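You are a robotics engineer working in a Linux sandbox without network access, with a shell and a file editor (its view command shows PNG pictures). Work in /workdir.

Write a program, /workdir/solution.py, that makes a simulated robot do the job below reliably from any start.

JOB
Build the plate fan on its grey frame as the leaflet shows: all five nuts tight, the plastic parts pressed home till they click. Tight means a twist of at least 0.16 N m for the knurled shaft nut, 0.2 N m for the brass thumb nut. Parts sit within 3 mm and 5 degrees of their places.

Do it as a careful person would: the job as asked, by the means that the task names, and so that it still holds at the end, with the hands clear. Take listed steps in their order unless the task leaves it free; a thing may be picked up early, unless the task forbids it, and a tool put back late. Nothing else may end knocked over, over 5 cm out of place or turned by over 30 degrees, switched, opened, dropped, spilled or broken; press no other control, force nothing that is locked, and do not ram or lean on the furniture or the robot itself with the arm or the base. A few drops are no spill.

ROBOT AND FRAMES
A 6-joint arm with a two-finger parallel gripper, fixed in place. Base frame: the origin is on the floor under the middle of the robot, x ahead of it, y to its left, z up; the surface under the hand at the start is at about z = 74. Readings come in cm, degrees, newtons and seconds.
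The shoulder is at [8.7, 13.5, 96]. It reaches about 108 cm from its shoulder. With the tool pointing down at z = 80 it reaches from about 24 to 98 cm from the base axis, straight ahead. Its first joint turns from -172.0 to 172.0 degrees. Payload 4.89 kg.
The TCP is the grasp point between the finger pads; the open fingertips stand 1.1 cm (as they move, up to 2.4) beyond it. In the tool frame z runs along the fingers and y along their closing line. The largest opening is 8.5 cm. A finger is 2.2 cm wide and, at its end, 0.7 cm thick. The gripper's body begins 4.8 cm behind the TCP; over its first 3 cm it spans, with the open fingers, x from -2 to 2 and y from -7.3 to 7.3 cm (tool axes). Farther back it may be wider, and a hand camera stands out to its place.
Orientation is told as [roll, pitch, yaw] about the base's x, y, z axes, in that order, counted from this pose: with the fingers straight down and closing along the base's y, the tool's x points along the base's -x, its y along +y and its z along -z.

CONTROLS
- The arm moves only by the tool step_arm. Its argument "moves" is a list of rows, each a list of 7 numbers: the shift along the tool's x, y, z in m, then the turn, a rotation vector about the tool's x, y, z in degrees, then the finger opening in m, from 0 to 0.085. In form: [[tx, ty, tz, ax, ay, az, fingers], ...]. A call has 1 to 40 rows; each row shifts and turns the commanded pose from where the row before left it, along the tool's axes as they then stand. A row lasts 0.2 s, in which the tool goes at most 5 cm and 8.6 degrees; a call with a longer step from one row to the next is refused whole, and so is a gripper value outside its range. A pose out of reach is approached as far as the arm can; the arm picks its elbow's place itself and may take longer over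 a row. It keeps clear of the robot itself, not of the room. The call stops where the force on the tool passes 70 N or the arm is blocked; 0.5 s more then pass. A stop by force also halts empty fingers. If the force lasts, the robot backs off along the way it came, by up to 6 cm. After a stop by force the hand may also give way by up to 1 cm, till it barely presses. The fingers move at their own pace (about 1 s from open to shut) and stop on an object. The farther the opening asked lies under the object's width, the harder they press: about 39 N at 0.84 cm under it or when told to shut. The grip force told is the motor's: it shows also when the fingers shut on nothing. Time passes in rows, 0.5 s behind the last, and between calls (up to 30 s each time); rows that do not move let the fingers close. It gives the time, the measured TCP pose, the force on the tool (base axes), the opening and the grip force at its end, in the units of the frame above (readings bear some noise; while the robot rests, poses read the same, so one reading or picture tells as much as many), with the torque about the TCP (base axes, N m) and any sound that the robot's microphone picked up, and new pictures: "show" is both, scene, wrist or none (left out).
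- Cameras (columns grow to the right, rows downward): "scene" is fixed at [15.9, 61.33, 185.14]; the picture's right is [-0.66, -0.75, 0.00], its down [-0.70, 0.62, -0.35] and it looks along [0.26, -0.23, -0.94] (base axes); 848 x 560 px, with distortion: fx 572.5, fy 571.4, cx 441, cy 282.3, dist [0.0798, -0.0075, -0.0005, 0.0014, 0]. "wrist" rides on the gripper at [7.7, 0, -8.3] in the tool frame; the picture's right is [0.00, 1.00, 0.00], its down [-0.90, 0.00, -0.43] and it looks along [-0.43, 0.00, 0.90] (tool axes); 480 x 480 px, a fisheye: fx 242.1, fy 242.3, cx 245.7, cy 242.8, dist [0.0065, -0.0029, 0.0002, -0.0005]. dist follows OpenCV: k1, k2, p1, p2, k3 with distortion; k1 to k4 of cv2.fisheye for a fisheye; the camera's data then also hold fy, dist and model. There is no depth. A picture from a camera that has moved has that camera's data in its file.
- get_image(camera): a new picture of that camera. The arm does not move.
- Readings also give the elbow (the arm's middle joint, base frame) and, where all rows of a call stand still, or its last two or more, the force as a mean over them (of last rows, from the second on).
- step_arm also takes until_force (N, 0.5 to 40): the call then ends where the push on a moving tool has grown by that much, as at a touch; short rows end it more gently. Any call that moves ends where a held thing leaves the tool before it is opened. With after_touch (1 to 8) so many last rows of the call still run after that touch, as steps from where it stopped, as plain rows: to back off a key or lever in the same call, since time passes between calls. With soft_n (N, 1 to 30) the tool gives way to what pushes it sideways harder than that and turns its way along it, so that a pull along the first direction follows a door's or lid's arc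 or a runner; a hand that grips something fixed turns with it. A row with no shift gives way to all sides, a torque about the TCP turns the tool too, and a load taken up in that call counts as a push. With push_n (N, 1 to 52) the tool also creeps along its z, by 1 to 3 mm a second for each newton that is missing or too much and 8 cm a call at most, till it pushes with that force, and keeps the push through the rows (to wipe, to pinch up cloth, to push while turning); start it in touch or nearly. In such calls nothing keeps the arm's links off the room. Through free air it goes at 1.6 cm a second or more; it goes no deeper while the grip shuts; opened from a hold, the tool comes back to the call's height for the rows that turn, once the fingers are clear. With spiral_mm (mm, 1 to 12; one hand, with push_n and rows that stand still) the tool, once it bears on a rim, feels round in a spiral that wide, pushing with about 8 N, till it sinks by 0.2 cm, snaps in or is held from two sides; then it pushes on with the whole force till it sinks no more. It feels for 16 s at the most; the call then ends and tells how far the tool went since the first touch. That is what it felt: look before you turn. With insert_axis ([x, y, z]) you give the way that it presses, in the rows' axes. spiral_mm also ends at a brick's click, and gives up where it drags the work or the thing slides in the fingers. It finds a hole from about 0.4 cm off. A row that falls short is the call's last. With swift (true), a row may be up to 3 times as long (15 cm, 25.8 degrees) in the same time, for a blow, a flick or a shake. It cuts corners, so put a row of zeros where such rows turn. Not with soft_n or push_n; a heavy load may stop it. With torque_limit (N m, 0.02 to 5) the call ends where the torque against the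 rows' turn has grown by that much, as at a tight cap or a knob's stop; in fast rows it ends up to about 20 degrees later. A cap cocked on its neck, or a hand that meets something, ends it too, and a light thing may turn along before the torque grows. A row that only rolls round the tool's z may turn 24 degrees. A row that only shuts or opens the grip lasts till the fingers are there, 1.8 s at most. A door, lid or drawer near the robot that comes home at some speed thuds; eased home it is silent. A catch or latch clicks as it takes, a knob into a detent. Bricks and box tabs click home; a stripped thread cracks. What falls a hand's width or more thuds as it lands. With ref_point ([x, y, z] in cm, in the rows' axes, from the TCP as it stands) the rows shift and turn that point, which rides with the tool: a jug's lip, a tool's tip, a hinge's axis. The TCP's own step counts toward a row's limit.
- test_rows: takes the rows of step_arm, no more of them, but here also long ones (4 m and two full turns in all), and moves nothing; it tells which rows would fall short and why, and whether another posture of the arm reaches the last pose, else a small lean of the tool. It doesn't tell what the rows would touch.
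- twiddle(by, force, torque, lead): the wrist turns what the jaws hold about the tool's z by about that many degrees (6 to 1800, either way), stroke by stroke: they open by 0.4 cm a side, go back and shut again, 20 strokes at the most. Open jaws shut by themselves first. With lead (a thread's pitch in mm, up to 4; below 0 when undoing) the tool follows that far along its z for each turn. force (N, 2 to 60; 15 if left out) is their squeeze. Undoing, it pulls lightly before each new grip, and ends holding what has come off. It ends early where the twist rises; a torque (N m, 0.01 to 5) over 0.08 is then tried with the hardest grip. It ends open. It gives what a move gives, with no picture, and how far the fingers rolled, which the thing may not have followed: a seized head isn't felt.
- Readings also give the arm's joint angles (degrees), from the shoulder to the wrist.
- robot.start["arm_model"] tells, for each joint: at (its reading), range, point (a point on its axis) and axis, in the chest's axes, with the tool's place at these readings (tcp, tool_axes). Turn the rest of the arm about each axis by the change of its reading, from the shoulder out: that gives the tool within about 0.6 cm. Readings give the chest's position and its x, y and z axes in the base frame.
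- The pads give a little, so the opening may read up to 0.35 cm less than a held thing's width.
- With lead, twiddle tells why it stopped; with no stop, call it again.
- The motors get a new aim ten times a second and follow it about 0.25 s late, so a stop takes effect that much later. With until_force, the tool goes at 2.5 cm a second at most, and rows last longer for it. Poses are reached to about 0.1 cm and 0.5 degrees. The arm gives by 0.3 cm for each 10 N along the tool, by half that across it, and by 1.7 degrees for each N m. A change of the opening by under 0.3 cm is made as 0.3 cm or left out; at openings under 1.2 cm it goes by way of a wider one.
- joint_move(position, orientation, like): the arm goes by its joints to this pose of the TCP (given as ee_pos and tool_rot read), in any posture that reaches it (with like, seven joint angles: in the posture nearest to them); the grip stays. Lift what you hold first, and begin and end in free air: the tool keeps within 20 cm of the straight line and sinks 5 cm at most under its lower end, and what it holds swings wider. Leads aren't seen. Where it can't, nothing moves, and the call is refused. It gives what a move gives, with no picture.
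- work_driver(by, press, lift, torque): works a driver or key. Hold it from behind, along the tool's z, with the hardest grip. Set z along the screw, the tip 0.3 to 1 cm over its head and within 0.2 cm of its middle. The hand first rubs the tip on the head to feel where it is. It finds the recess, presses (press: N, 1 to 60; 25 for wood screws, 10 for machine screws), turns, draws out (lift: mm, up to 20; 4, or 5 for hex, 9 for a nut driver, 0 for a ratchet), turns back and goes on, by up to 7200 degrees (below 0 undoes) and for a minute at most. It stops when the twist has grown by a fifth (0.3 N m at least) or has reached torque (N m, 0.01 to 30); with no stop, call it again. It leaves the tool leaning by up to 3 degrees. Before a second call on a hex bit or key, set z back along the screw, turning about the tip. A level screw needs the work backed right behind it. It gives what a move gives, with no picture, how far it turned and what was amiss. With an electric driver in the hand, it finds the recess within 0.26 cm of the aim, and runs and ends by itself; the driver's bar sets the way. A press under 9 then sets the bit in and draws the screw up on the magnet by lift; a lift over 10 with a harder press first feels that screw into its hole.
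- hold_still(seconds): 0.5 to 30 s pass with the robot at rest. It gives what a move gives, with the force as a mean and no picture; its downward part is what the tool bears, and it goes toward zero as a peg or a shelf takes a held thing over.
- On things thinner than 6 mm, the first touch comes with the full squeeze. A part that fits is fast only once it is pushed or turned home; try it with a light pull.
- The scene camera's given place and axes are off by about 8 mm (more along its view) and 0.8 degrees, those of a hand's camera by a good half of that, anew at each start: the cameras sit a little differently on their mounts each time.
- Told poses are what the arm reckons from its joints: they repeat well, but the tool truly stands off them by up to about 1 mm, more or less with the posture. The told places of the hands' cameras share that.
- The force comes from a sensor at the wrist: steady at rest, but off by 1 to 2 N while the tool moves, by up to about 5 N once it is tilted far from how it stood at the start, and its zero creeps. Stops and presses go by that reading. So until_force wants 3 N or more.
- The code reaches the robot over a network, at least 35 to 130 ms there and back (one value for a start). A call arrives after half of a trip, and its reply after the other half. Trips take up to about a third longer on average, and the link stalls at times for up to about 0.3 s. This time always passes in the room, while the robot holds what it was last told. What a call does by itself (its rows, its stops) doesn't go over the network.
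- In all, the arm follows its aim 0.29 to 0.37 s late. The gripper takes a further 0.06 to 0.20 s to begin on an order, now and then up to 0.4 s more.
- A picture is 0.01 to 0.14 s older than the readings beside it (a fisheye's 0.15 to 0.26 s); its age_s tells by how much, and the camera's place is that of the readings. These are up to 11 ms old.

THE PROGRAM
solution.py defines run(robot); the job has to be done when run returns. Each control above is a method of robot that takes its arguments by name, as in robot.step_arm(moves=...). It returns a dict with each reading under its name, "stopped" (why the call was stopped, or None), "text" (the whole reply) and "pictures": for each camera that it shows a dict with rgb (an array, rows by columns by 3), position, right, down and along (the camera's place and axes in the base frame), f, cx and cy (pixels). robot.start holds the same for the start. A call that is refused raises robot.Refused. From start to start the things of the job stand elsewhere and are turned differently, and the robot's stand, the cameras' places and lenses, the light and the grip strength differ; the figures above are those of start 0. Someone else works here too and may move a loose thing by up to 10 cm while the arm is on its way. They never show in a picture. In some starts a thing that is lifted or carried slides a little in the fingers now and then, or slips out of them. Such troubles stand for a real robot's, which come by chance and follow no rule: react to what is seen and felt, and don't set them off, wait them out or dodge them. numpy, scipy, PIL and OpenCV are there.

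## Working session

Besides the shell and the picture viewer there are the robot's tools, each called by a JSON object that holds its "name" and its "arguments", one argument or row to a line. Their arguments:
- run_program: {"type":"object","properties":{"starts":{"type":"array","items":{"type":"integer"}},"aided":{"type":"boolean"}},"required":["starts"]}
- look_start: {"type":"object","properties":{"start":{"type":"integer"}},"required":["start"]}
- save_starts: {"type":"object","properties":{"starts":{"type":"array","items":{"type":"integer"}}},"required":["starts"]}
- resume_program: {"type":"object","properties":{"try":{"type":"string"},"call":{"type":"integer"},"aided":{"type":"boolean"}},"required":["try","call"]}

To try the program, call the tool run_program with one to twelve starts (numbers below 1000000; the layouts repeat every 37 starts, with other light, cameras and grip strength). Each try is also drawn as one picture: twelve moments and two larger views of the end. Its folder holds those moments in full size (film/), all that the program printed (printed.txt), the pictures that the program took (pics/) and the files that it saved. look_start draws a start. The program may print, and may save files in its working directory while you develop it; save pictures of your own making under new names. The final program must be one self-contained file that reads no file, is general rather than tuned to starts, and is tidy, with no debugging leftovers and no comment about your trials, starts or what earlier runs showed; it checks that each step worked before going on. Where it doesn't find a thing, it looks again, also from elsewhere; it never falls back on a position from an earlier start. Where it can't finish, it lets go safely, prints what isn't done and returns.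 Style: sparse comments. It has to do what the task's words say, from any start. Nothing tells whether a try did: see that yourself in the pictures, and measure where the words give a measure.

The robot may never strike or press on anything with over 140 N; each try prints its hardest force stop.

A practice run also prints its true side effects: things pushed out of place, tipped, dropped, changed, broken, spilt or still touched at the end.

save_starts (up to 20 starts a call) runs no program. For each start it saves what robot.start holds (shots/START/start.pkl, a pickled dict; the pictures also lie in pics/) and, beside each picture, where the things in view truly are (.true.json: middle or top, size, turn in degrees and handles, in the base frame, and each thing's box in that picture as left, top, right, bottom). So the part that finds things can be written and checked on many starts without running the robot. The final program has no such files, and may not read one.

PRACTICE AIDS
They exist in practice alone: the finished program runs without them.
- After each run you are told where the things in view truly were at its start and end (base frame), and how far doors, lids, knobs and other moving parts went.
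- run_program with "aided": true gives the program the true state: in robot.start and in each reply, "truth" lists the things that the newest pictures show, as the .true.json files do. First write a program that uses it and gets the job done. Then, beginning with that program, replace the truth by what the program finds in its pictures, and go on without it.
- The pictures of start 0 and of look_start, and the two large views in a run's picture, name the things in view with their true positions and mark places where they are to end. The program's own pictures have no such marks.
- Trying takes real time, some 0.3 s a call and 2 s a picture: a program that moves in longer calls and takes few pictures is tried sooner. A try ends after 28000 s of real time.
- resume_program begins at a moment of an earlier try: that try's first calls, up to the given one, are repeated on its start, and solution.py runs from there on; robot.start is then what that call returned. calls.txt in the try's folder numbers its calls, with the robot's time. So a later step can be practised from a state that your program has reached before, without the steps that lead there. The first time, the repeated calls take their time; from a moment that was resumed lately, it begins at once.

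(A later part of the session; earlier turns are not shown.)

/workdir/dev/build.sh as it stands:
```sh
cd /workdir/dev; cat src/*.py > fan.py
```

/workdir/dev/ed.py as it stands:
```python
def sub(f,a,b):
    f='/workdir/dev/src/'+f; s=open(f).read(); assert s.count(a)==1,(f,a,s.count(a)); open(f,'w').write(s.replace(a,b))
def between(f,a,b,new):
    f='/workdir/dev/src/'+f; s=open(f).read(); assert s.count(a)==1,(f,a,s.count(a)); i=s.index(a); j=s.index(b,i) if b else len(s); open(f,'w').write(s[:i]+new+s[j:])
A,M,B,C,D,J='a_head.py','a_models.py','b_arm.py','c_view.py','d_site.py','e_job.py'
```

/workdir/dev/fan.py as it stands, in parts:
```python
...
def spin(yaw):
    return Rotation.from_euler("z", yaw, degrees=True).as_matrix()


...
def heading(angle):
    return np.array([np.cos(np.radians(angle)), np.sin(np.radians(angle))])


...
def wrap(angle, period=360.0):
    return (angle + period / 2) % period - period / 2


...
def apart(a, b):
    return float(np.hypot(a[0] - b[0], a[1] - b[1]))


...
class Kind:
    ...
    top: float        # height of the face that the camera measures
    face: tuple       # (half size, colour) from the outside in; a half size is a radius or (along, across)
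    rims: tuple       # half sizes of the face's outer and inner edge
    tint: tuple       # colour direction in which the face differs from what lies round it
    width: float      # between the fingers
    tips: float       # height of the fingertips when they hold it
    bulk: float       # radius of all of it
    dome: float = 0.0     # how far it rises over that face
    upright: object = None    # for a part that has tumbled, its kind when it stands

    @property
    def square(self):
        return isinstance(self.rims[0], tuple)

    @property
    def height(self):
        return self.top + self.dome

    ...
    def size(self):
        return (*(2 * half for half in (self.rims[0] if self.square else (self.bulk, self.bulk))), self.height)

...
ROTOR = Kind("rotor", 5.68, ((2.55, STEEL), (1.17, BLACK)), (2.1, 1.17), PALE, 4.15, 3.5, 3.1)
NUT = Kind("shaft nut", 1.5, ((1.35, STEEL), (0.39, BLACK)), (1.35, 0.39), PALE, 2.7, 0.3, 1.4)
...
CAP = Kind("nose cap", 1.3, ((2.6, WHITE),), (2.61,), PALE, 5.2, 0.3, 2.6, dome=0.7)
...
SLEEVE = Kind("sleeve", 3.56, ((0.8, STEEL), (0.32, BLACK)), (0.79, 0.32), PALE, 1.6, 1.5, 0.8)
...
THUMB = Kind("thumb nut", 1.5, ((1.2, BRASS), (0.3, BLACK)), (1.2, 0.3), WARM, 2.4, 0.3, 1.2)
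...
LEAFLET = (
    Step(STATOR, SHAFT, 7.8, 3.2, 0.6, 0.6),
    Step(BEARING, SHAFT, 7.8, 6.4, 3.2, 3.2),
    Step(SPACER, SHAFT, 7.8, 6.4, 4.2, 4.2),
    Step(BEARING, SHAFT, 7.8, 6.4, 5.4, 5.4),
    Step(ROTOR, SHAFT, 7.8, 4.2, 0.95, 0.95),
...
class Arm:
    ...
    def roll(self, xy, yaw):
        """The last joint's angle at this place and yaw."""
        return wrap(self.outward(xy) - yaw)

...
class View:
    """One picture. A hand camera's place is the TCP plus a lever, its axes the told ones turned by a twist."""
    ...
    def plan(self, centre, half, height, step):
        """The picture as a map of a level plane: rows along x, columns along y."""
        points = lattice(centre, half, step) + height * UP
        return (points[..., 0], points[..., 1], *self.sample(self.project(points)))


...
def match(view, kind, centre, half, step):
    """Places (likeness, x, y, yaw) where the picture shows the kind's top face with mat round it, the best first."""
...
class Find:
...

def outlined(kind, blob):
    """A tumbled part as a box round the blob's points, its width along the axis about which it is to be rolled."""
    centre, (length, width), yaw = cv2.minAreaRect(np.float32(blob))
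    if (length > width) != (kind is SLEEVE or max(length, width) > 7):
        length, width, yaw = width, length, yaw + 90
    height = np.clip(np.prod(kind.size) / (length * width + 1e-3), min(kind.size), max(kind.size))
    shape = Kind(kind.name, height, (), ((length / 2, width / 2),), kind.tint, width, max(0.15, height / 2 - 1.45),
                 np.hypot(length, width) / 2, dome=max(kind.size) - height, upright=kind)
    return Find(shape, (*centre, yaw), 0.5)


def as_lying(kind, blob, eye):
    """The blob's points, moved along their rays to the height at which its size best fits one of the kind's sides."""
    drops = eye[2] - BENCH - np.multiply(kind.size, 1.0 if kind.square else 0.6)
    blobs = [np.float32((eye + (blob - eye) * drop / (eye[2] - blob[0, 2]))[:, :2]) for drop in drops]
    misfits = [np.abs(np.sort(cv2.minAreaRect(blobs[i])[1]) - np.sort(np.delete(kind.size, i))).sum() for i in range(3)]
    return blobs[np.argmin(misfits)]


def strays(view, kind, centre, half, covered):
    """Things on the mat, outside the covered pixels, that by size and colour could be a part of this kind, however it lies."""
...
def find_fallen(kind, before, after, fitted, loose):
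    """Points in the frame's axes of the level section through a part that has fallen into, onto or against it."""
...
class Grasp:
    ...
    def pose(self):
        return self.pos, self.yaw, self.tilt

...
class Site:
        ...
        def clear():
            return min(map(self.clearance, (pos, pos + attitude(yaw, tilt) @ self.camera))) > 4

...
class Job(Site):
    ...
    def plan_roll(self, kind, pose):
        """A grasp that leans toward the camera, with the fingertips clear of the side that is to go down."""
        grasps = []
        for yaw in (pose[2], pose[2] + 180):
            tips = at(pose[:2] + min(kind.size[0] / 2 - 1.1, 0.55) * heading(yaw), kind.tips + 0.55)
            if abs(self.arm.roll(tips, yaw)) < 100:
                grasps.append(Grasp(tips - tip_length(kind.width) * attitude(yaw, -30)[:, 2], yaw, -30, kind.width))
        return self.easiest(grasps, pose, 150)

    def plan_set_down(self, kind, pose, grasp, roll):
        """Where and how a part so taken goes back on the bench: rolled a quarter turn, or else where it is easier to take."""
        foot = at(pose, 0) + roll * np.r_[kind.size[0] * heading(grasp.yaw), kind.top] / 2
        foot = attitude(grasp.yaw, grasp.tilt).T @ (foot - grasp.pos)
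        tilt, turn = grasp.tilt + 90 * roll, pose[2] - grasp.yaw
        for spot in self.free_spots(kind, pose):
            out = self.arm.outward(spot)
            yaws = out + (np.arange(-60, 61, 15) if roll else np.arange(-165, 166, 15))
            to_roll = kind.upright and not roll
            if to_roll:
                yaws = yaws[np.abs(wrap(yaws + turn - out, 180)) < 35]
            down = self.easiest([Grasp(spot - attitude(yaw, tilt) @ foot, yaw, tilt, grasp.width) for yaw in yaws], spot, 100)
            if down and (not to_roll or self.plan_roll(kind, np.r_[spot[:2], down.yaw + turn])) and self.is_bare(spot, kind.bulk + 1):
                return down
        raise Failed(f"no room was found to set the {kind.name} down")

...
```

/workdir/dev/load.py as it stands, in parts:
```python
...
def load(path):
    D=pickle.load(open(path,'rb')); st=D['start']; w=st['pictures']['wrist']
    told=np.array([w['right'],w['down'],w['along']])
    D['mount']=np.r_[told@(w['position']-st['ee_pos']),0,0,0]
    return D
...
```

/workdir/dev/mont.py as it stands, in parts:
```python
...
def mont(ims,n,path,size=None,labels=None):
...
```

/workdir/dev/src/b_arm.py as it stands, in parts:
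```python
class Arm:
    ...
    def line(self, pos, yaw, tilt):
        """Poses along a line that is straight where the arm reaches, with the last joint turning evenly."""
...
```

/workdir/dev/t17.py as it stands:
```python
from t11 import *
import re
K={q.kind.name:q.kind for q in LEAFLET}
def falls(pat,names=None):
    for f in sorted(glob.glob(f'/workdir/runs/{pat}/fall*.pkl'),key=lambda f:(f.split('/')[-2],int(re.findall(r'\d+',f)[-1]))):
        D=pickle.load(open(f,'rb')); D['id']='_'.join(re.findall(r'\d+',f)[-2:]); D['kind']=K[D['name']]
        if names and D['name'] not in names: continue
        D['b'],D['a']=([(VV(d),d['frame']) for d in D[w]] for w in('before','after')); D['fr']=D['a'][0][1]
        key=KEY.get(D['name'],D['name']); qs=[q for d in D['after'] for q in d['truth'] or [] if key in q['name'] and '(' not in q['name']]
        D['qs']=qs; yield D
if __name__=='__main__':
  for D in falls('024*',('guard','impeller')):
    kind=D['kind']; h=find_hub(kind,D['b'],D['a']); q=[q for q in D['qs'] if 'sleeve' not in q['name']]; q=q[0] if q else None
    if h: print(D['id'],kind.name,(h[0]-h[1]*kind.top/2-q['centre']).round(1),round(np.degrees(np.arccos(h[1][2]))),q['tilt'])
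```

```bash
cd /workdir/dev; cat > e7.py <<'E'
from ed import *
between(C,'''    pieces = label(space)[0]
    depth''','''    k, i, j = np.argwhere''','''    if apart(before[0][1], after[0][1]) > 0.8:    # against a frame that has moved, all that lies round it seems new
        space &= beyond < 0
    pieces = label(space)[0]
    volumes = np.bincount(pieces.ravel()) * 0.2 ** 3 / np.prod(kind.size)
    space &= ((volumes > 0.65) & (volumes < 8))[pieces]
    depth = 0.2 * distance_transform_edt(np.pad(space, ((0, 1), (0, 0), (0, 0))))[:-1]
    depth *= pieces == pieces.flat[(depth * (beyond < 2.5)).argmax()]
    if depth.max() < 0.29 * min(kind.size):
        return None
''')
E
python3 e7.py; sh build.sh; cat > t26.py <<'E'
from t17 import *
import fan
R=pickle.load(open('/tmp/carved029.pkl','rb'))+pickle.load(open('/tmp/carved024.pkl','rb')); ok=0
for D in R:
    kind=K[D['name']]; space=np.unpackbits(D['space'])[:np.prod(D['shape'])].reshape(D['shape'])>0
    if not space.any():
        if D['tr']: print(D['id'],kind.name,'EMPTY',D['tr'][:1])
        continue
    fan.carve=lambda *a:space
    loose=[types.SimpleNamespace(kind=K[n],pose=p) for n,p in D['loose']]
    s=find_fallen(kind,[(None,D['fr']+(D['moved'],0,0))],[(None,D['fr'])],list(LEAFLET[:D['stage']]),loose); tr=D['tr']
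    if s is None and not tr: continue
    m=s.mean(0) if s is not None else None
    e=min([apart(m,t) for t in tr]) if tr and m is not None else None
    if e is None or e>0.6: print(D['id'],kind.name,round(D['moved'],1),None if m is None else m.round(1),[tuple(map(float,t)) for t in tr],None if e is None else round(e,1))
    else: ok+=1
print(ok)
E
(time python3 t26.py) 2>&1 | cut -c1-200; grep -n "rotor" ../runs/029_start89/events.txt | cut -c1-210 | grep -v "fit_part\|close_on\|plan_set_down" | head -70
```

```text
87_368 spacer 3.2 [-1.1  0.1  4.9] [] None
88_1622 shaft nut 6.2 None [(12.0, -6.9, 0.7, 180.0)] None
90_664 rotor 0.0 None [(-2.6, -13.3, 2.8, 108.0)] None
90_938 rotor 0.0 [-2.3 -2.   7.7] [(-1.7, -1.7, 6.7, 42.0)] 0.6
91_803 shaft nut 2.8 None [(18.7, 6.5, 0.7, 180.0)] None
92_223 spacer 2.6 [1.3 0.1 4.7] [] None
92_251 spacer 2.3 [-0.2 -1.2  4.3] [] None
92_279 spacer 2.9 [ 0.  -0.   4.9] [] None
92_320 spacer 2.9 [-0.2  0.   4.9] [] None
95_1206 sleeve 0.0 None [(8.5, 4.2, 2.2, 0.0)] None
95_1246 sleeve 0.0 None [(8.5, 4.2, 2.2, 0.0)] None
95_1415 sleeve 0.0 None [(8.5, 4.2, 2.2, 0.0)] None
96_1101 thumb nut 0.0 [ 3.4 -0.8 10.7] [] None
185_572 bearing 0.0 [-5.4 -8.   2.3] [(-1.4, 0.8, 3.7, 180.0), (4.2, -1.9, 0.5, 180.0)] 9.6
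185_597 bearing 0.0 [-5.4 -8.   2.3] [(-1.4, 0.8, 3.7, 180.0), (4.2, -1.9, 0.5, 180.0)] 9.7
186_81 stator 0.1 None [(12.9, -12.4, 1.2, 0.0)] None
186_111 stator 0.1 None [(12.9, -12.3, 1.2, 0.0)] None
188_331 rotor 0.0 [3.4 3.2 5.1] [(2.9, 2.8, 6.4, 36.0)] 0.7
188_557 shaft nut 0.0 [ 2.4 -5.2  1.1] [] None
188_583 shaft nut 0.0 [ 2.4 -5.3  0.9] [] None
188_609 shaft nut 0.0 [ 2.4 -5.3  1.1] [] None
191_518 terminal block 0.0 None [(19.1, 0.0, 0.9, 90.0)] None
193_896 sleeve 0.0 None [(-13.2, -4.5, 0.8, 90.0)] None
195_1132 thumb nut 0.2 [ 6.3 11.2  1.1] [] None
196_1075 thumb nut 0.0 [-0.3 -3.2 11.1] [] None
196_1169 thumb nut 0.0 [11.2  7.   0.9] [] None
196_1380 thumb nut 0.0 [-12.2  -8.7   0.9] [] None
163

real	2m48.360s
user	2m32.089s
sys	0m16.304s
176:452 locate rotor -> (rotor (44.29 4.07 0.00)) 
177:453 plan_grasp rotor (44.29 4.07 0.00) -> G((44.29 4.07 5.71) 0.00 0 4.15) 
180:466 grasp rotor (44.29 4.07 0.00) G((44.29 4.07 5.71) 0.00 0 4.15) -> True gap 4.2 yaw -0 tilt 0 (-0.03 -0.00 5.69)
181:470 DROP rotor (-1.79 -0.06 18.69)
188:481 FALLEN rotor -> (-2.50 -0.60)rotor~(5.20 5.80)6.20 tips 5.6 truth ((-2.30 -0.80 6.60 43))
189:483 plan_roll rotor~(5.20 5.80)6.20 (44.54 58.84 45.52) -> None 
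190:485 plan_roll rotor~(5.20 5.80)6.20 (65.54 25.84 161.28) -> G((65.15 25.97 3.86) 341.28 -30 5.80) 
194:497 take_out rotor~(5.20 5.80)6.20 (53.95 45.34 179.64) G((53.95 45.35 7.42) 90 0 5.31) -> None 
200:508 FALLEN rotor -> (-3.03 -0.78)rotor~(4.32 5.19)6.20 tips 5.6 truth ((-2.30 -0.90 6.60 43))
201:511 plan_roll rotor~(4.32 5.19)6.20 (44.54 58.81 -140.45) -> G((44.18 58.51 3.97) 39.55 -30 5.19) 
206:533 take_out rotor~(4.32 5.19)6.20 (53.78 45.84 13.69) G((53.60 45.96 7.74) 110 10 4.39) -> None 
212:544 FALLEN rotor -> None truth ((-17.90 -13.60 2.90 0))
213:544 fish rotor view -> None 
216:556 plan_grasp rotor (41.03 60.75 0.00) -> G((41.03 60.75 5.71) 80.00 0 4.15) 
217:563 feel_top rotor -0.50 -> 0.04 
218:563 stands rotor (41.03 60.75 0.00) view -> True 
219:563 locate rotor -> (rotor (41.03 60.75 0.00)) 
220:564 plan_grasp rotor (41.03 60.75 0.00) -> G((41.03 60.75 5.71) 80.00 0 4.15) 
223:576 grasp rotor (41.03 60.75 0.00) G((41.03 60.75 5.71) 80.00 0 4.15) -> True gap 4.2 yaw 80 tilt 0 (-0.09 0.00 5.72)
224:580 DROP rotor (-5.25 -3.61 18.74)
231:592 FALLEN rotor -> (-4.36 0.96)rotor~(6.01 6.65)5.68 tips 4.4 truth ((-3.80 0.90 5.20 101))
232:595 plan_roll rotor~(6.01 6.65)5.68 (44.52 58.82 16.50) -> G((44.22 58.74 3.42) 16.50 -30 6.65) 
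236:608 take_out rotor~(6.01 6.65)5.68 (55.51 47.18 75.62) G((55.10 46.35 6.15) 120 -10 6.36) -> None 
242:620 FALLEN rotor -> (-4.60 -1.50)rotor~(5.40 6.00)6.20 tips 3.8 truth ((-4.40 -0.90 5.00 88))
243:623 plan_roll rotor~(5.40 6.00)6.20 (44.38 59.10 11.27) -> G((44.00 59.02 3.82) 11.27 -30 6.00) 
247:635 take_out rotor~(5.40 6.00)6.20 (52.87 47.69 0.15) G((53.89 48.72 5.51) 50 10 6.50) -> None 
253:647 FALLEN rotor -> (-4.15 -2.35)rotor~(5.94 6.08)6.04 tips 2.8 truth ((-3.80 -2.40 5.10 89))
254:649 plan_roll rotor~(5.94 6.08)6.04 (44.29 58.93 -118.77) -> None 
255:651 plan_roll rotor~(5.94 6.08)6.04 (39.29 57.93 18.79) -> G((38.93 57.81 3.73) 18.79 -30 6.08) 
260:673 take_out rotor~(5.94 6.08)6.04 (51.93 47.07 45.15) G((52.07 46.24 4.69) 120 -22 6.25) -> None 
266:683 FALLEN rotor -> None truth ((-13.10 -15.10 2.80 108))
267:683 fish rotor view -> None 
269:693 locate rotor -> (rotor~(5.79 6.96)5.68 (39.21 55.93 11.31)) 
270:694 plan_roll rotor~(5.79 6.96)5.68 (39.21 55.93 11.31) -> G((38.96 55.88 3.34) 11.31 -30 6.96) 
274:706 grasp rotor~(5.79 6.96)5.68 (39.21 55.93 11.31) G((38.96 55.88 3.34) 11.31 -30 6.96) -> True gap 2.28 yaw 11 tilt -30 (1.47 0.00 3.03)
275:707 SLIP False rotor tcp (38.92 55.84 16.35) src (39.21 55.93 11.31) [([39.6, 57.7, 76.8], 108)]
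282:719 FALLEN rotor -> None truth ((-14.80 -14.70 2.80 108))
283:719 fish rotor view -> None 
285:723 locate rotor -> (rotor~(5.82 6.43)5.84 (39.69 57.50 25.20)) 
286:724 plan_roll rotor~(5.82 6.43)5.84 (39.69 57.50 25.20) -> G((39.39 57.36 3.55) 25.20 -30 6.43) 
290:739 grasp rotor~(5.82 6.43)5.84 (39.69 57.50 25.20) G((39.39 57.36 3.55) 25.20 -30 6.43) -> True gap 2.28 yaw 25 tilt -30 (1.82 0.00 3.61)
291:740 SLIP False rotor tcp (39.49 57.37 17.07) src (39.69 57.50 25.20) [([39.2, 60.4, 76.8], 108)]
298:751 FALLEN rotor -> None truth ((-17.50 -15.10 2.80 108))
299:751 fish rotor view -> None 
301:757 locate rotor -> (rotor~(5.56 6.64)5.92 (39.22 60.32 51.84)) 
302:758 plan_roll rotor~(5.56 6.64)5.92 (39.22 60.32 51.84) -> G((39.03 60.08 3.54) 51.84 -30 6.64) 
306:772 grasp rotor~(5.56 6.64)5.92 (39.22 60.32 51.84) G((39.03 60.08 3.54) 51.84 -30 6.64) -> True gap 2.25 yaw 52 tilt -30 (1.77 0.00 3.66)
307:773 SLIP False rotor tcp (39.01 59.99 17.03) src (39.22 60.32 51.84) [([38.9, 62.1, 76.8], 108)]
314:784 FALLEN rotor -> None truth ()
315:784 fish rotor view -> None 
317:788 locate rotor -> (rotor~(5.75 6.61)5.75 (39.02 61.97 77.91)) 
318:789 plan_roll rotor~(5.75 6.61)5.75 (39.02 61.97 77.91) -> G((38.95 61.67 3.46) 77.91 -30 6.61) 
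322:803 grasp rotor~(5.75 6.61)5.75 (39.02 61.97 77.91) G((38.95 61.67 3.46) 77.91 -30 6.61) -> True gap 2.28 yaw 78 tilt -30 (1.73 0.00 3.68)
323:804 SLIP False rotor tcp (38.99 61.55 17.09) src (39.02 61.97 77.91) [([38.7, 63.1, 76.8], 108)]
330:815 FALLEN rotor -> None truth ()
331:815 fish rotor view -> None 
333:819 locate rotor -> (rotor~(5.61 6.66)5.85 (38.79 63.14 99.78)) 
334:820 plan_roll rotor~(5.61 6.66)5.85 (38.79 63.14 99.78) -> G((38.84 62.84 3.50) 99.78 -30 6.66) 
338:836 grasp rotor~(5.61 6.66)5.85 (38.79 63.14 99.78) G((38.84 62.84 3.50) 99.78 -30 6.66) -> True gap 2.28 yaw 100 tilt -30 (1.76 0.00 3.51)
339:837 SLIP False rotor tcp (38.87 62.89 16.93) src (38.79 63.14 99.78) [([41.4, 65.8, 76.9], 180)]
346:848 FALLEN rotor -> None truth ()
347:848 fish rotor view -> None 
350:855 plan_grasp rotor (40.98 65.30 0.00) -> G((40.98 65.30 5.71) 50.00 0 4.15) 
351:865 feel_top rotor -0.50 -> -0.47 
352:865 stands rotor (40.98 65.30 0.00) view -> False 
353:865 locate rotor -> (rotor~(8.07 6.95)5.68 (41.06 66.13 138.65)) 
354:866 plan_roll rotor~(8.07 6.95)5.68 (41.06 66.13 138.65) -> G((41.26 65.96 3.34) 138.65 -30 6.95) 
358:880 grasp rotor~(8.07 6.95)5.68 (41.06 66.13 138.65) G((41.26 65.96 3.34) 138.65 -30 6.95) -> True gap 6.03 yaw 139 tilt -30 (1.41 -0.00 3.10)
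360:888 locate rotor -> (rotor~(5.42 6.81)5.92 (49.11 -1.38 122.01)) 
361:889 plan_roll rotor~(5.42 6.81)5.92 (49.11 -1.38 122.01) -> G((48.97 -1.15 3.50) 302.01 -30 6.81) 
```

```bash
cd /workdir/dev; sed -n '361,420p' ../runs/029_start89/events.txt | cut -c1-170 | grep -v "fit_part\|close_on\|plan_set_down\|fit_frame\|is_bare" | head -24; python3 -c "
import json;print(json.load(open('/workdir/runs/029_start89/pics/'+sorted(__import__('os').listdir('/workdir/runs/029_start89/pics'))[40])))"; ls ../runs/029_start89/pics | sed -n '300,320p' | tr '\n' ' '; grep -c get_ ../runs/029_start89/calls.txt; ls ../runs/029_start89/pics | wc -l; grep -h "locate.*~" ../runs/0{28,29,24,25,26,22,21}*/events.txt | sed 's/.*-> (//; s/~.*//' | sort | uniq -c
```

```text
889 plan_roll rotor~(5.42 6.81)5.92 (49.11 -1.38 122.01) -> G((48.97 -1.15 3.50) 302.01 -30 6.81) 
901 grasp rotor~(5.42 6.81)5.92 (49.11 -1.38 122.01) G((48.97 -1.15 3.50) 302.01 -30 6.81) -> True gap 4.68 yaw -58 tilt -30 (1.53 0.00 3.25)
904 SLIP False rotor tcp (53.88 -20.89 9.65) src (49.11 -1.38 122.01) [([37.1, -16.8, 76.9], 0)]
906 put_down G((53.83 -20.85 2.99) 21.15 60 6.81) -> False 
918 FALLEN rotor -> None truth ()
918 fish rotor view -> None 
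948 survey 16 36 -> None 
951 plan_grasp rotor (37.10 -16.85 0.00) -> G((37.10 -16.85 5.71) 200.00 0 4.15) 
957 feel_top rotor -0.50 -> 0.06 
957 stands rotor (37.10 -16.85 0.00) view -> True 
957 locate rotor -> (rotor (37.10 -16.85 0.00)) 
958 plan_grasp rotor (37.10 -16.85 0.00) -> G((37.10 -16.85 5.71) 200.00 0 4.15) 
969 grasp rotor (37.10 -16.85 0.00) G((37.10 -16.85 5.71) 200.00 0 4.15) -> True gap 4.11 yaw -160 tilt -0 (0.06 0.00 5.80)
975 slide view -> 0 
975 frame_stayed view (0.00 0.00) -> True 
983 lower rotor@(0.0, 0.0) -> False foot 0.73 F [-0.5, -0.9, 4.7]
991 slide view -> 0 
991 frame_stayed view (0.00 0.00) -> True 
996 lower rotor@(0.0, 0.0) -> False foot 0.77 F [1.8, -0.8, 3.3]
999 insert rotor@(0.0, 0.0) -> False 
1005 put_down -> True 
1011 plan_grasp rotor (37.10 -16.79 0.00) -> G((37.10 -16.79 5.71) 200.00 0 4.15) 
1018 feel_top rotor -0.50 -> 0.07 
1018 stands rotor (37.10 -16.79 0.00) view -> True 
{'position': [39.32, 35.87, 109.92], 'right': [-0.5206, 0.8538, -0.0021], 'down': [0.7695, 0.4702, 0.4321], 'along': [0.37, 0.2234, -0.9018], 'f': 242.1, 'cx': 245.7, 'cy': 242.8, 'fy': 242.3, 'dist': [0.0065, -0.0029, 0.0002, -0.0005], 'model': 'fisheye', 'age_s': 0.175}
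557_wrist.png 560_wrist.json 560_wrist.png 565_wrist.json 565_wrist.png 576_wrist.json 576_wrist.png 588_wrist.json 588_wrist.png 590_wrist.json 590_wrist.png 592_wrist.json 592_wrist.png 594_wrist.json 594_wrist.png 597_wrist.json 597_wrist.png 600_wrist.json 600_wrist.png 602_wrist.json 602_wrist.png 264
532
     41 bearing
     20 capacitor
     30 cover
     14 nose cap
     29 rotor
     57 shaft nut
     29 sleeve
     39 spacer
      6 stator
     10 terminal block
     64 thumb nut
```

```bash
cd /workdir/dev; cat > t27.py <<'E'
from t11 import *
import re,json,os
K={q.kind.name:q.kind for q in LEAFLET}
def lying(names,pats=('024','028','029','021','022','025')):
  for pat in pats:
    for run in sorted(glob.glob(f'/workdir/runs/{pat}_*')):
        if not os.path.exists(run+'/events.txt'): continue
        gets=[int(l.split()[0]) for l in open(run+'/log.txt') if re.match(r'\d+ get_',l)]
        pics=[f for f in sorted(glob.glob(run+'/pics/*.json'),key=lambda f:int(os.path.basename(f).split('_')[0])) if not f.endswith('true.json') and int(os.path.basename(f).split('_')[0])>0]
        if len(pics)!=len(gets): continue
        for l in open(run+'/events.txt'):
            m=re.match(r'(\d+) locate (.*) -> \(.*~\(([\d.]+) ([\d.]+)\)[\d.]+ \((\S+) (\S+) (\S+)\)\)',l)
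            if not m or m[2] not in names: continue
            k=max(i for i,g in enumerate(gets) if g<=int(m[1])); c=json.load(open(pics[k])); c['rgb']=cv2.imread(pics[k][:-4]+'png')[...,::-1].copy()
            yield os.path.basename(run).split('start')[1]+'_'+m[1],K[m[2]],View(c),np.array([float(m[i]) for i in(5,6,7)])
if __name__=='__main__':
    ims=[];lab=[]
    for id,kind,v,p in lying(sys.argv[1].split(',')):
        half=kind.bulk*1.9; x,y,rgb,s=v.plan(p,half,np.mean(kind.size)/2,half/60); im=rgb.clip(0,255).astype('u1').copy()
        d=heading(p[2]); cv2.line(im,(60,60),(int(60+55*d[1]),int(60+55*d[0])),(255,0,0),1); ims.append(im); lab.append(id)
    print(len(ims)); mont(ims[:66],11,'/workdir/a.png',128,lab)
E
python3 t27.py rotor; cp ../a.png ../b.png; python3 t27.py "thumb nut,shaft nut"
```

```text
29
121
```

View /workdir/b.png

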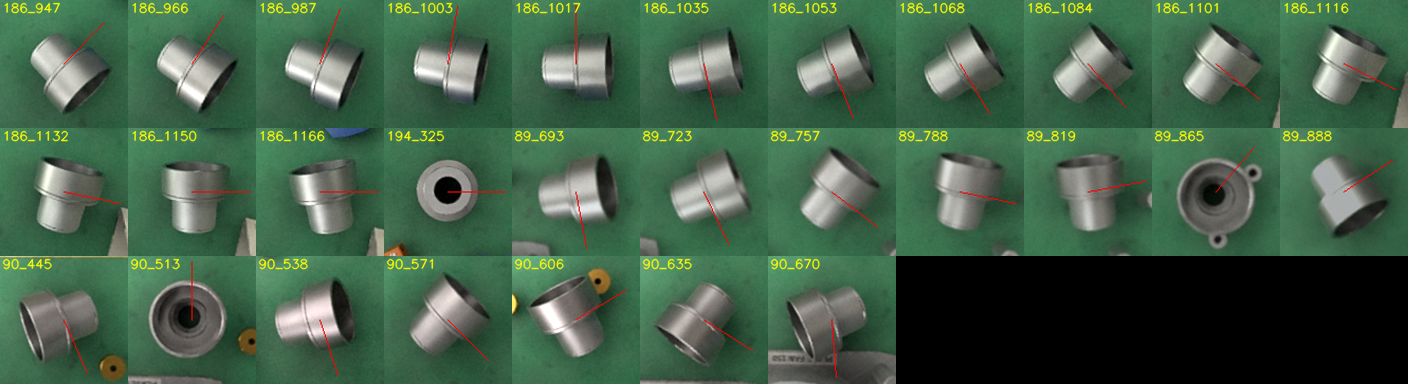

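View /workdir/a.png

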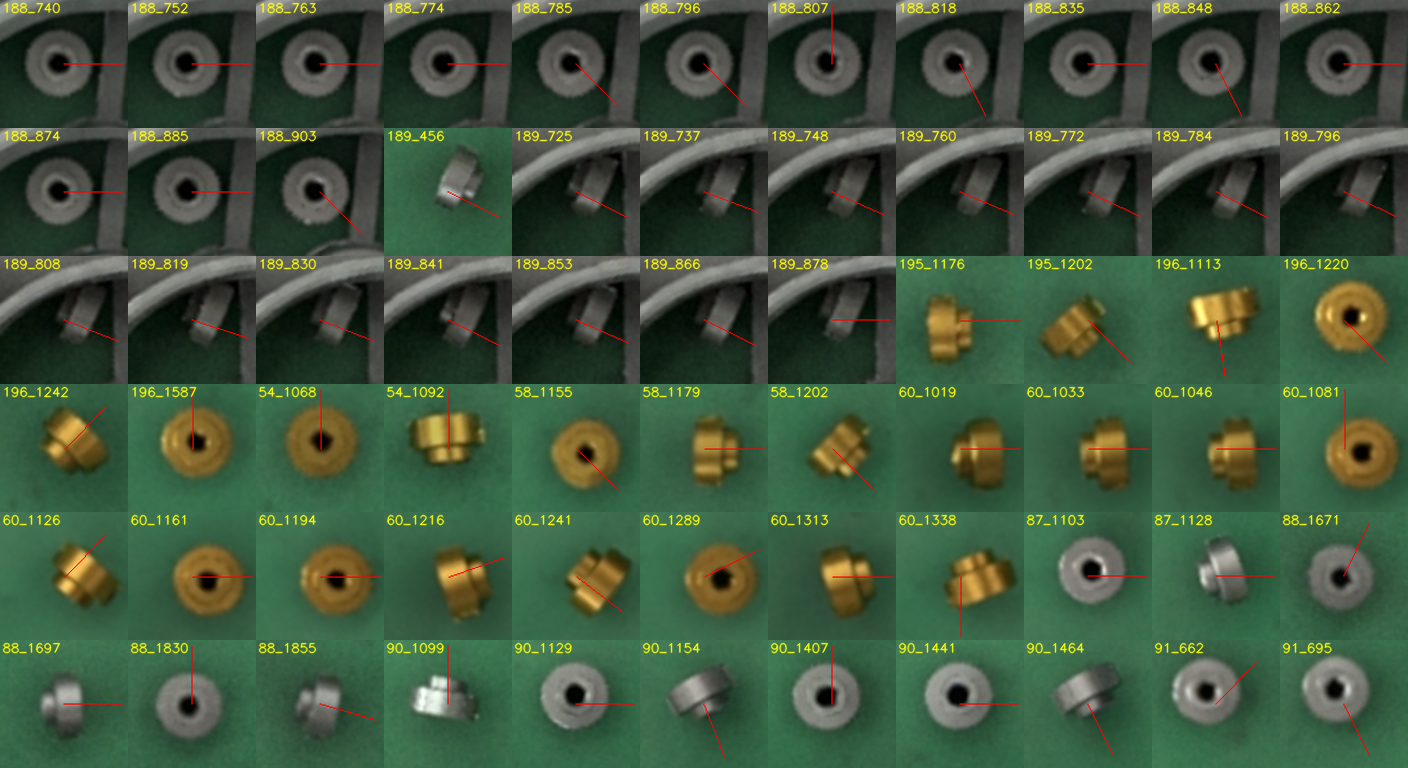

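```bash
cd /workdir/dev; cat > e8.py <<'E'
from ed import *
between(C,'''def outlined(kind, blob):''','''def as_lying''','''def wide_end(blob):
    """Which way a stepped round part on its side has its wide end, along its mirror axis; None if it shows no such end."""
    blob = blob - blob.mean(0)
    spans = (blob @ heading(np.arange(0, 360, 3))).max(0)
    axis = 3 * np.argmin([np.abs(np.roll(spans, -i) - np.roll(spans[::-1], i + 1)).sum() for i in range(60)])
    along, across = (blob @ spin(axis)[:2, :2]).T
    taper = np.mean(along * across ** 2) / (along.std() * across.var())
    return axis + 180 * (taper < 0) if abs(taper) > 0.09 else None


def outlined(kind, blob):
    """A tumbled part as a box round the blob's points, its width along the axis about which it is to be rolled."""
    centre, (length, width), yaw = cv2.minAreaRect(np.float32(blob))
    wide = wide_end(blob) if kind in (ROTOR, CAP, NUT, THUMB) else None
    if wide is not None:
        centre, yaw = blob.mean(0), wide + 180 * (kind in (NUT, THUMB))
        length, width = np.ptp(blob @ spin(yaw)[:2, :2], axis=0)
    elif (length > width) != (kind is SLEEVE or max(length, width) > 7):
        length, width, yaw = width, length, yaw + 90
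    height = np.clip(np.prod(kind.size) / (length * width + 1e-3), min(kind.size), max(kind.size))
    shape = Kind(kind.name, height, (), ((length / 2, width / 2),), kind.tint, width, max(0.15, height / 2 - 1.45),
                 np.hypot(length, width) / 2, max(kind.size) - height, kind, (0, 180) if wide is None else (0,))
    return Find(shape, (*centre, yaw), 0.5)


''')
sub(M,'''    upright: object = None    # for a part that has tumbled, its kind when it stands
''','''    upright: object = None    # for a part that has tumbled, its kind when it stands,
    feet: tuple = ()          # and the directions in which its foot may point
''')
sub(J,'''        for yaw in (pose[2], pose[2] + 180):
''','''        for yaw in np.add(pose[2], kind.feet):
''')
sub(J,'''wrap(yaws + turn - out, 180)) < 35]''','''wrap(yaws + turn - out, 360 / len(kind.feet))) < 35]''')
E
python3 e8.py; sh build.sh; cat > t28.py <<'E'
from t27 import *
import fan
ims=[];lab=[]; we=fan.wide_end; T=[]
def spy(blob):
    b=blob-blob.mean(0); spans = (b @ heading(np.arange(0, 360, 3))).max(0)
    axis = 3 * np.argmin([np.abs(np.roll(spans, -i) - np.roll(spans[::-1], i + 1)).sum() for i in range(60)])
    along, across = (b @ spin(axis)[:2, :2]).T
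    T.append((blob.mean(0),np.mean(along * across ** 2) / (along.std() * across.var()))); return we(blob)
fan.wide_end=spy
for id,kind,v,p in lying(sys.argv[1].split(',')):
    if id[:3] in('188','189') and kind is NUT: continue
    T.clear(); fs=[f for f in strays(v,kind,p,6,np.zeros_like(v.usable)) if apart(f.pose,p)<2]
    half=kind.bulk*1.9; x,y,rgb,s=v.plan(p,half,np.mean(kind.size)/2,half/60); im=rgb.clip(0,255).astype('u1').copy(); t=''
    for f in fs:
        c=(np.array(f.pose[:2])-p[:2])/half*60+60; d=heading(f.pose[2]); cv2.line(im,(int(c[1]),int(c[0])),(int(c[1]+55*d[1]),int(c[0]+55*d[0])),(255,0,0) if len(f.kind.feet)==1 else (0,200,255),1)
        t=f'{abs(min(T,key=lambda t:apart(t[0],f.pose))[1]):.2f} {f.kind.size[0]:.1f}x{f.kind.size[1]:.1f}'
    ims.append(im); lab.append(t)
print(len(ims)); mont(ims[::int(sys.argv[2])][:88],11,'/workdir/a.png',120,lab[::int(sys.argv[2])])
E
python3 t28.py "rotor,nose cap" 1; cp ../a.png ../b.png; python3 t28.py "thumb nut,shaft nut" 1
```

```text
43
92
```

View /workdir/b.png

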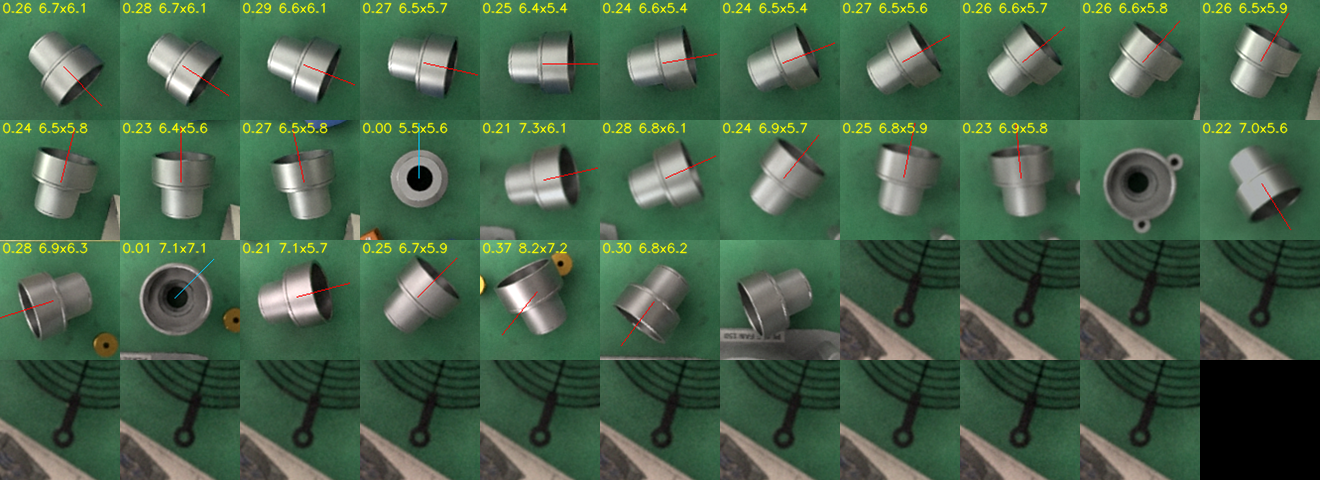

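View /workdir/a.png

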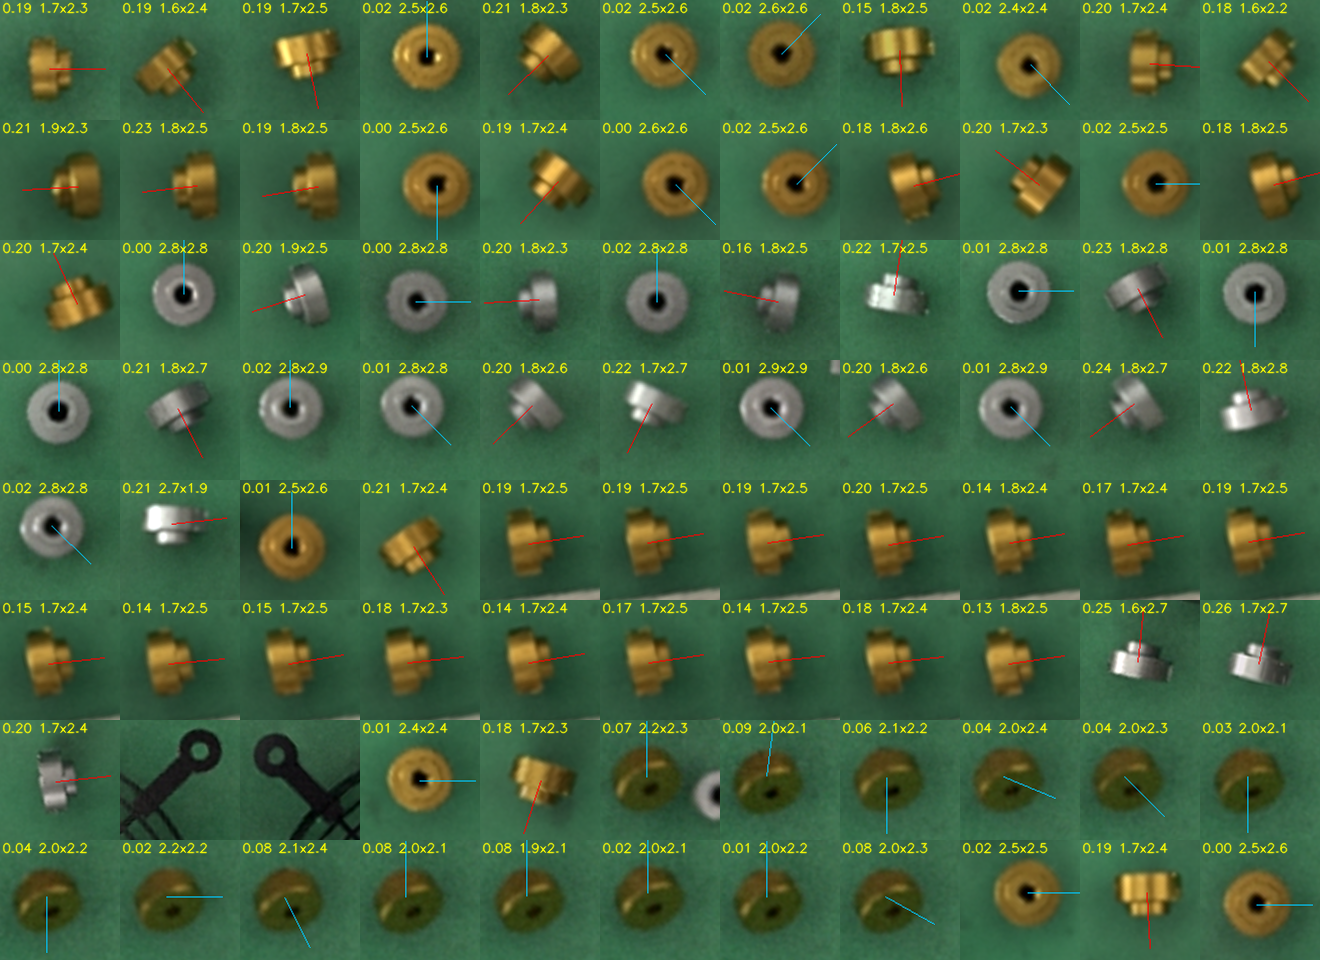

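```bash
cd /workdir/dev; python3 - <<'E'
from t27 import *
print([id for id,kind,v,p in lying(['thumb nut','shaft nut']) if not(id[:3] in('188','189') and kind is NUT)][46:])
E
grep -n "thumb" ../runs/029_start97/events.txt | grep -v "fit_part\|plan_set" | sed -n '30,50p' | cut -c1-200; grep -n "sleeve" ../runs/029_start95/events.txt | tail -32 | head -24 | cut -c1-200
```

```text
['97_1137', '97_1161', '97_1277', '97_1290', '97_1306', '97_1320', '97_1333', '97_1349', '97_1365', '97_1380', '97_1396', '97_1412', '97_1428', '97_1445', '97_1459', '97_1473', '97_1488', '97_1504', '74_372', '74_397', '74_418', '74_504', '74_521', '78_73', '78_98', '79_468', '79_495', '79_529', '79_564', '79_595', '79_620', '79_644', '79_679', '79_704', '79_725', '79_745', '79_765', '79_788', '79_812', '84_231', '84_257', '111_839', '111_863', '121_731', '121_766', '121_789']
465:1130 plan_grasp thumb nut (38.55 47.19 0.00) -> G((38.55 47.19 2.68) 30.00 0 2.40) 
466:1137 feel_top thumb nut -0.50 -> -0.45 
467:1137 stands thumb nut (38.55 47.19 0.00) view -> False 
468:1137 locate thumb nut -> (thumb nut~(2.56 2.62)1.50 (38.55 47.19 45.00)) 
469:1138 plan_roll thumb nut~(2.56 2.62)1.50 (38.55 47.19 45.00) -> G((37.84 46.48 2.75) 45.00 -30 2.62) 
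472:1151 close_on thumb nut~(2.56 2.62)1.50 G((37.84 46.48 2.75) 45.00 -30 2.62) -> True 
473:1153 grasp thumb nut~(2.56 2.62)1.50 (38.55 47.19 45.00) G((37.84 46.48 2.75) 45.00 -30 2.62) -> True gap 2.44 yaw 45 tilt -30 (0.52 0.00 2.91)
476:1161 locate thumb nut -> (thumb nut~(1.75 2.44)2.02 (37.63 55.87 33.69)) 
477:1162 plan_roll thumb nut~(1.75 2.44)2.02 (37.63 55.87 33.69) -> G((36.45 55.09 2.76) 33.69 -30 2.44) 
480:1174 close_on thumb nut~(1.75 2.44)2.02 G((36.45 55.09 2.76) 33.69 -30 2.44) -> True 
481:1176 grasp thumb nut~(1.75 2.44)2.02 (37.63 55.87 33.69) G((36.45 55.09 2.76) 33.69 -30 2.44) -> True gap 2.41 yaw 33 tilt -30 (0.07 -0.00 3.06)
484:1185 plan_grasp thumb nut (44.49 59.33 0.00) -> G((44.49 59.33 2.68) 50.00 0 2.40) 
485:1194 feel_top thumb nut -0.50 -> 0.03 
486:1194 stands thumb nut (44.49 59.33 0.00) view -> True 
487:1194 locate thumb nut -> (thumb nut (44.49 59.33 0.00)) 
488:1195 plan_grasp thumb nut (44.49 59.33 0.00) -> G((44.49 59.33 2.68) 50.00 0 2.40) 
490:1205 close_on thumb nut G((44.49 59.33 2.68) 50.00 0 2.40) -> True 
491:1207 grasp thumb nut (44.49 59.33 0.00) G((44.49 59.33 2.68) 50.00 0 2.40) -> True gap 2.44 yaw 50 tilt 0 (0.04 -0.00 2.73)
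495:1214 lower thumb nut@(-8.0, -8.0) -> True foot 10.19 F [-3.0, 0.7, 7.2]
496:1214 insert thumb nut@(-8.0, -8.0) -> True 
497:1220 feel_top thumb nut 9.15 -> 9.64 
568:1403 DROP sleeve (6.61 -8.03 16.86)
575:1415 FALLEN sleeve -> None truth ((7.90 8.00 7.40 0) (19.30 -11.30 0.80 90) (8.50 4.20 2.20 0) (-8.10 -8.00 7.40 0))
576:1415 fish sleeve view -> None 
578:1424 fit_part sleeve d(0.23 0.07 0.00) 0.29
579:1424 fit_part sleeve d(0.26 0.15 0.00) 0.30
580:1424 locate sleeve -> (sleeve~(3.80 1.55)1.60 (40.08 49.57 110.56)) 
581:1424 plan_roll sleeve~(3.80 1.55)1.60 (40.08 49.57 110.56) -> None 
582:1425 plan_grasp sleeve~(3.80 1.55)1.60 (40.08 49.57 110.56) -> G((40.08 49.57 2.57) 110.56 0 1.55) 
583:1427 plan_roll sleeve~(3.80 1.55)1.60 (43.82 58.37 46.03) -> G((43.36 57.90 2.79) 46.03 -30 1.55) 
585:1429 plan_set_down sleeve~(3.80 1.55)1.60 (40.08 49.57 110.56) G((40.08 49.57 2.57) 110.56 0 1.55) False -> G((43.82 58.37 2.57) 46.03 0 1.55) 
586:1439 close_on sleeve~(3.80 1.55)1.60 G((40.08 49.57 2.57) 110.56 0 1.55) -> True 
587:1441 grasp sleeve~(3.80 1.55)1.60 (40.08 49.57 110.56) G((40.08 49.57 2.57) 110.56 0 1.55) -> True gap 1.19 yaw 110 tilt -0 (-0.01 0.00 2.60)
589:1449 fit_part sleeve d(-0.05 0.10 0.00) 0.27
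590:1449 locate sleeve -> (sleeve~(3.70 1.60)1.60 (43.75 58.25 45.00)) 
591:1450 plan_roll sleeve~(3.70 1.60)1.60 (43.75 58.25 45.00) -> G((43.28 57.78 2.79) 45.00 -30 1.60) 
593:1453 plan_set_down sleeve~(3.70 1.60)1.60 (43.75 58.25 45.00) G((43.28 57.78 2.79) 45.00 -30 1.60) True -> G((42.94 52.36 2.51) 86.52 60 1.60) 
594:1460 close_on sleeve~(3.70 1.60)1.60 G((43.28 57.78 2.79) 45.00 -30 1.60) -> True 
595:1462 grasp sleeve~(3.70 1.60)1.60 (43.75 58.25 45.00) G((43.28 57.78 2.79) 45.00 -30 1.60) -> True gap 1.59 yaw 45 tilt -30 (0.84 -0.00 2.73)
597:1470 fit_part sleeve d(-0.01 -0.04 0.00) 1.00
598:1471 plan_grasp sleeve (42.85 50.48 0.00) -> G((42.85 50.48 3.91) 310.00 0 1.60) 
599:1481 feel_top sleeve -0.50 -> 0.05 
600:1481 stands sleeve (42.85 50.48 0.00) view -> True 
601:1481 locate sleeve -> (sleeve (42.85 50.48 0.00)) 
602:1482 plan_grasp sleeve (42.85 50.48 0.00) -> G((42.85 50.48 3.91) 310.00 0 1.60) 
```

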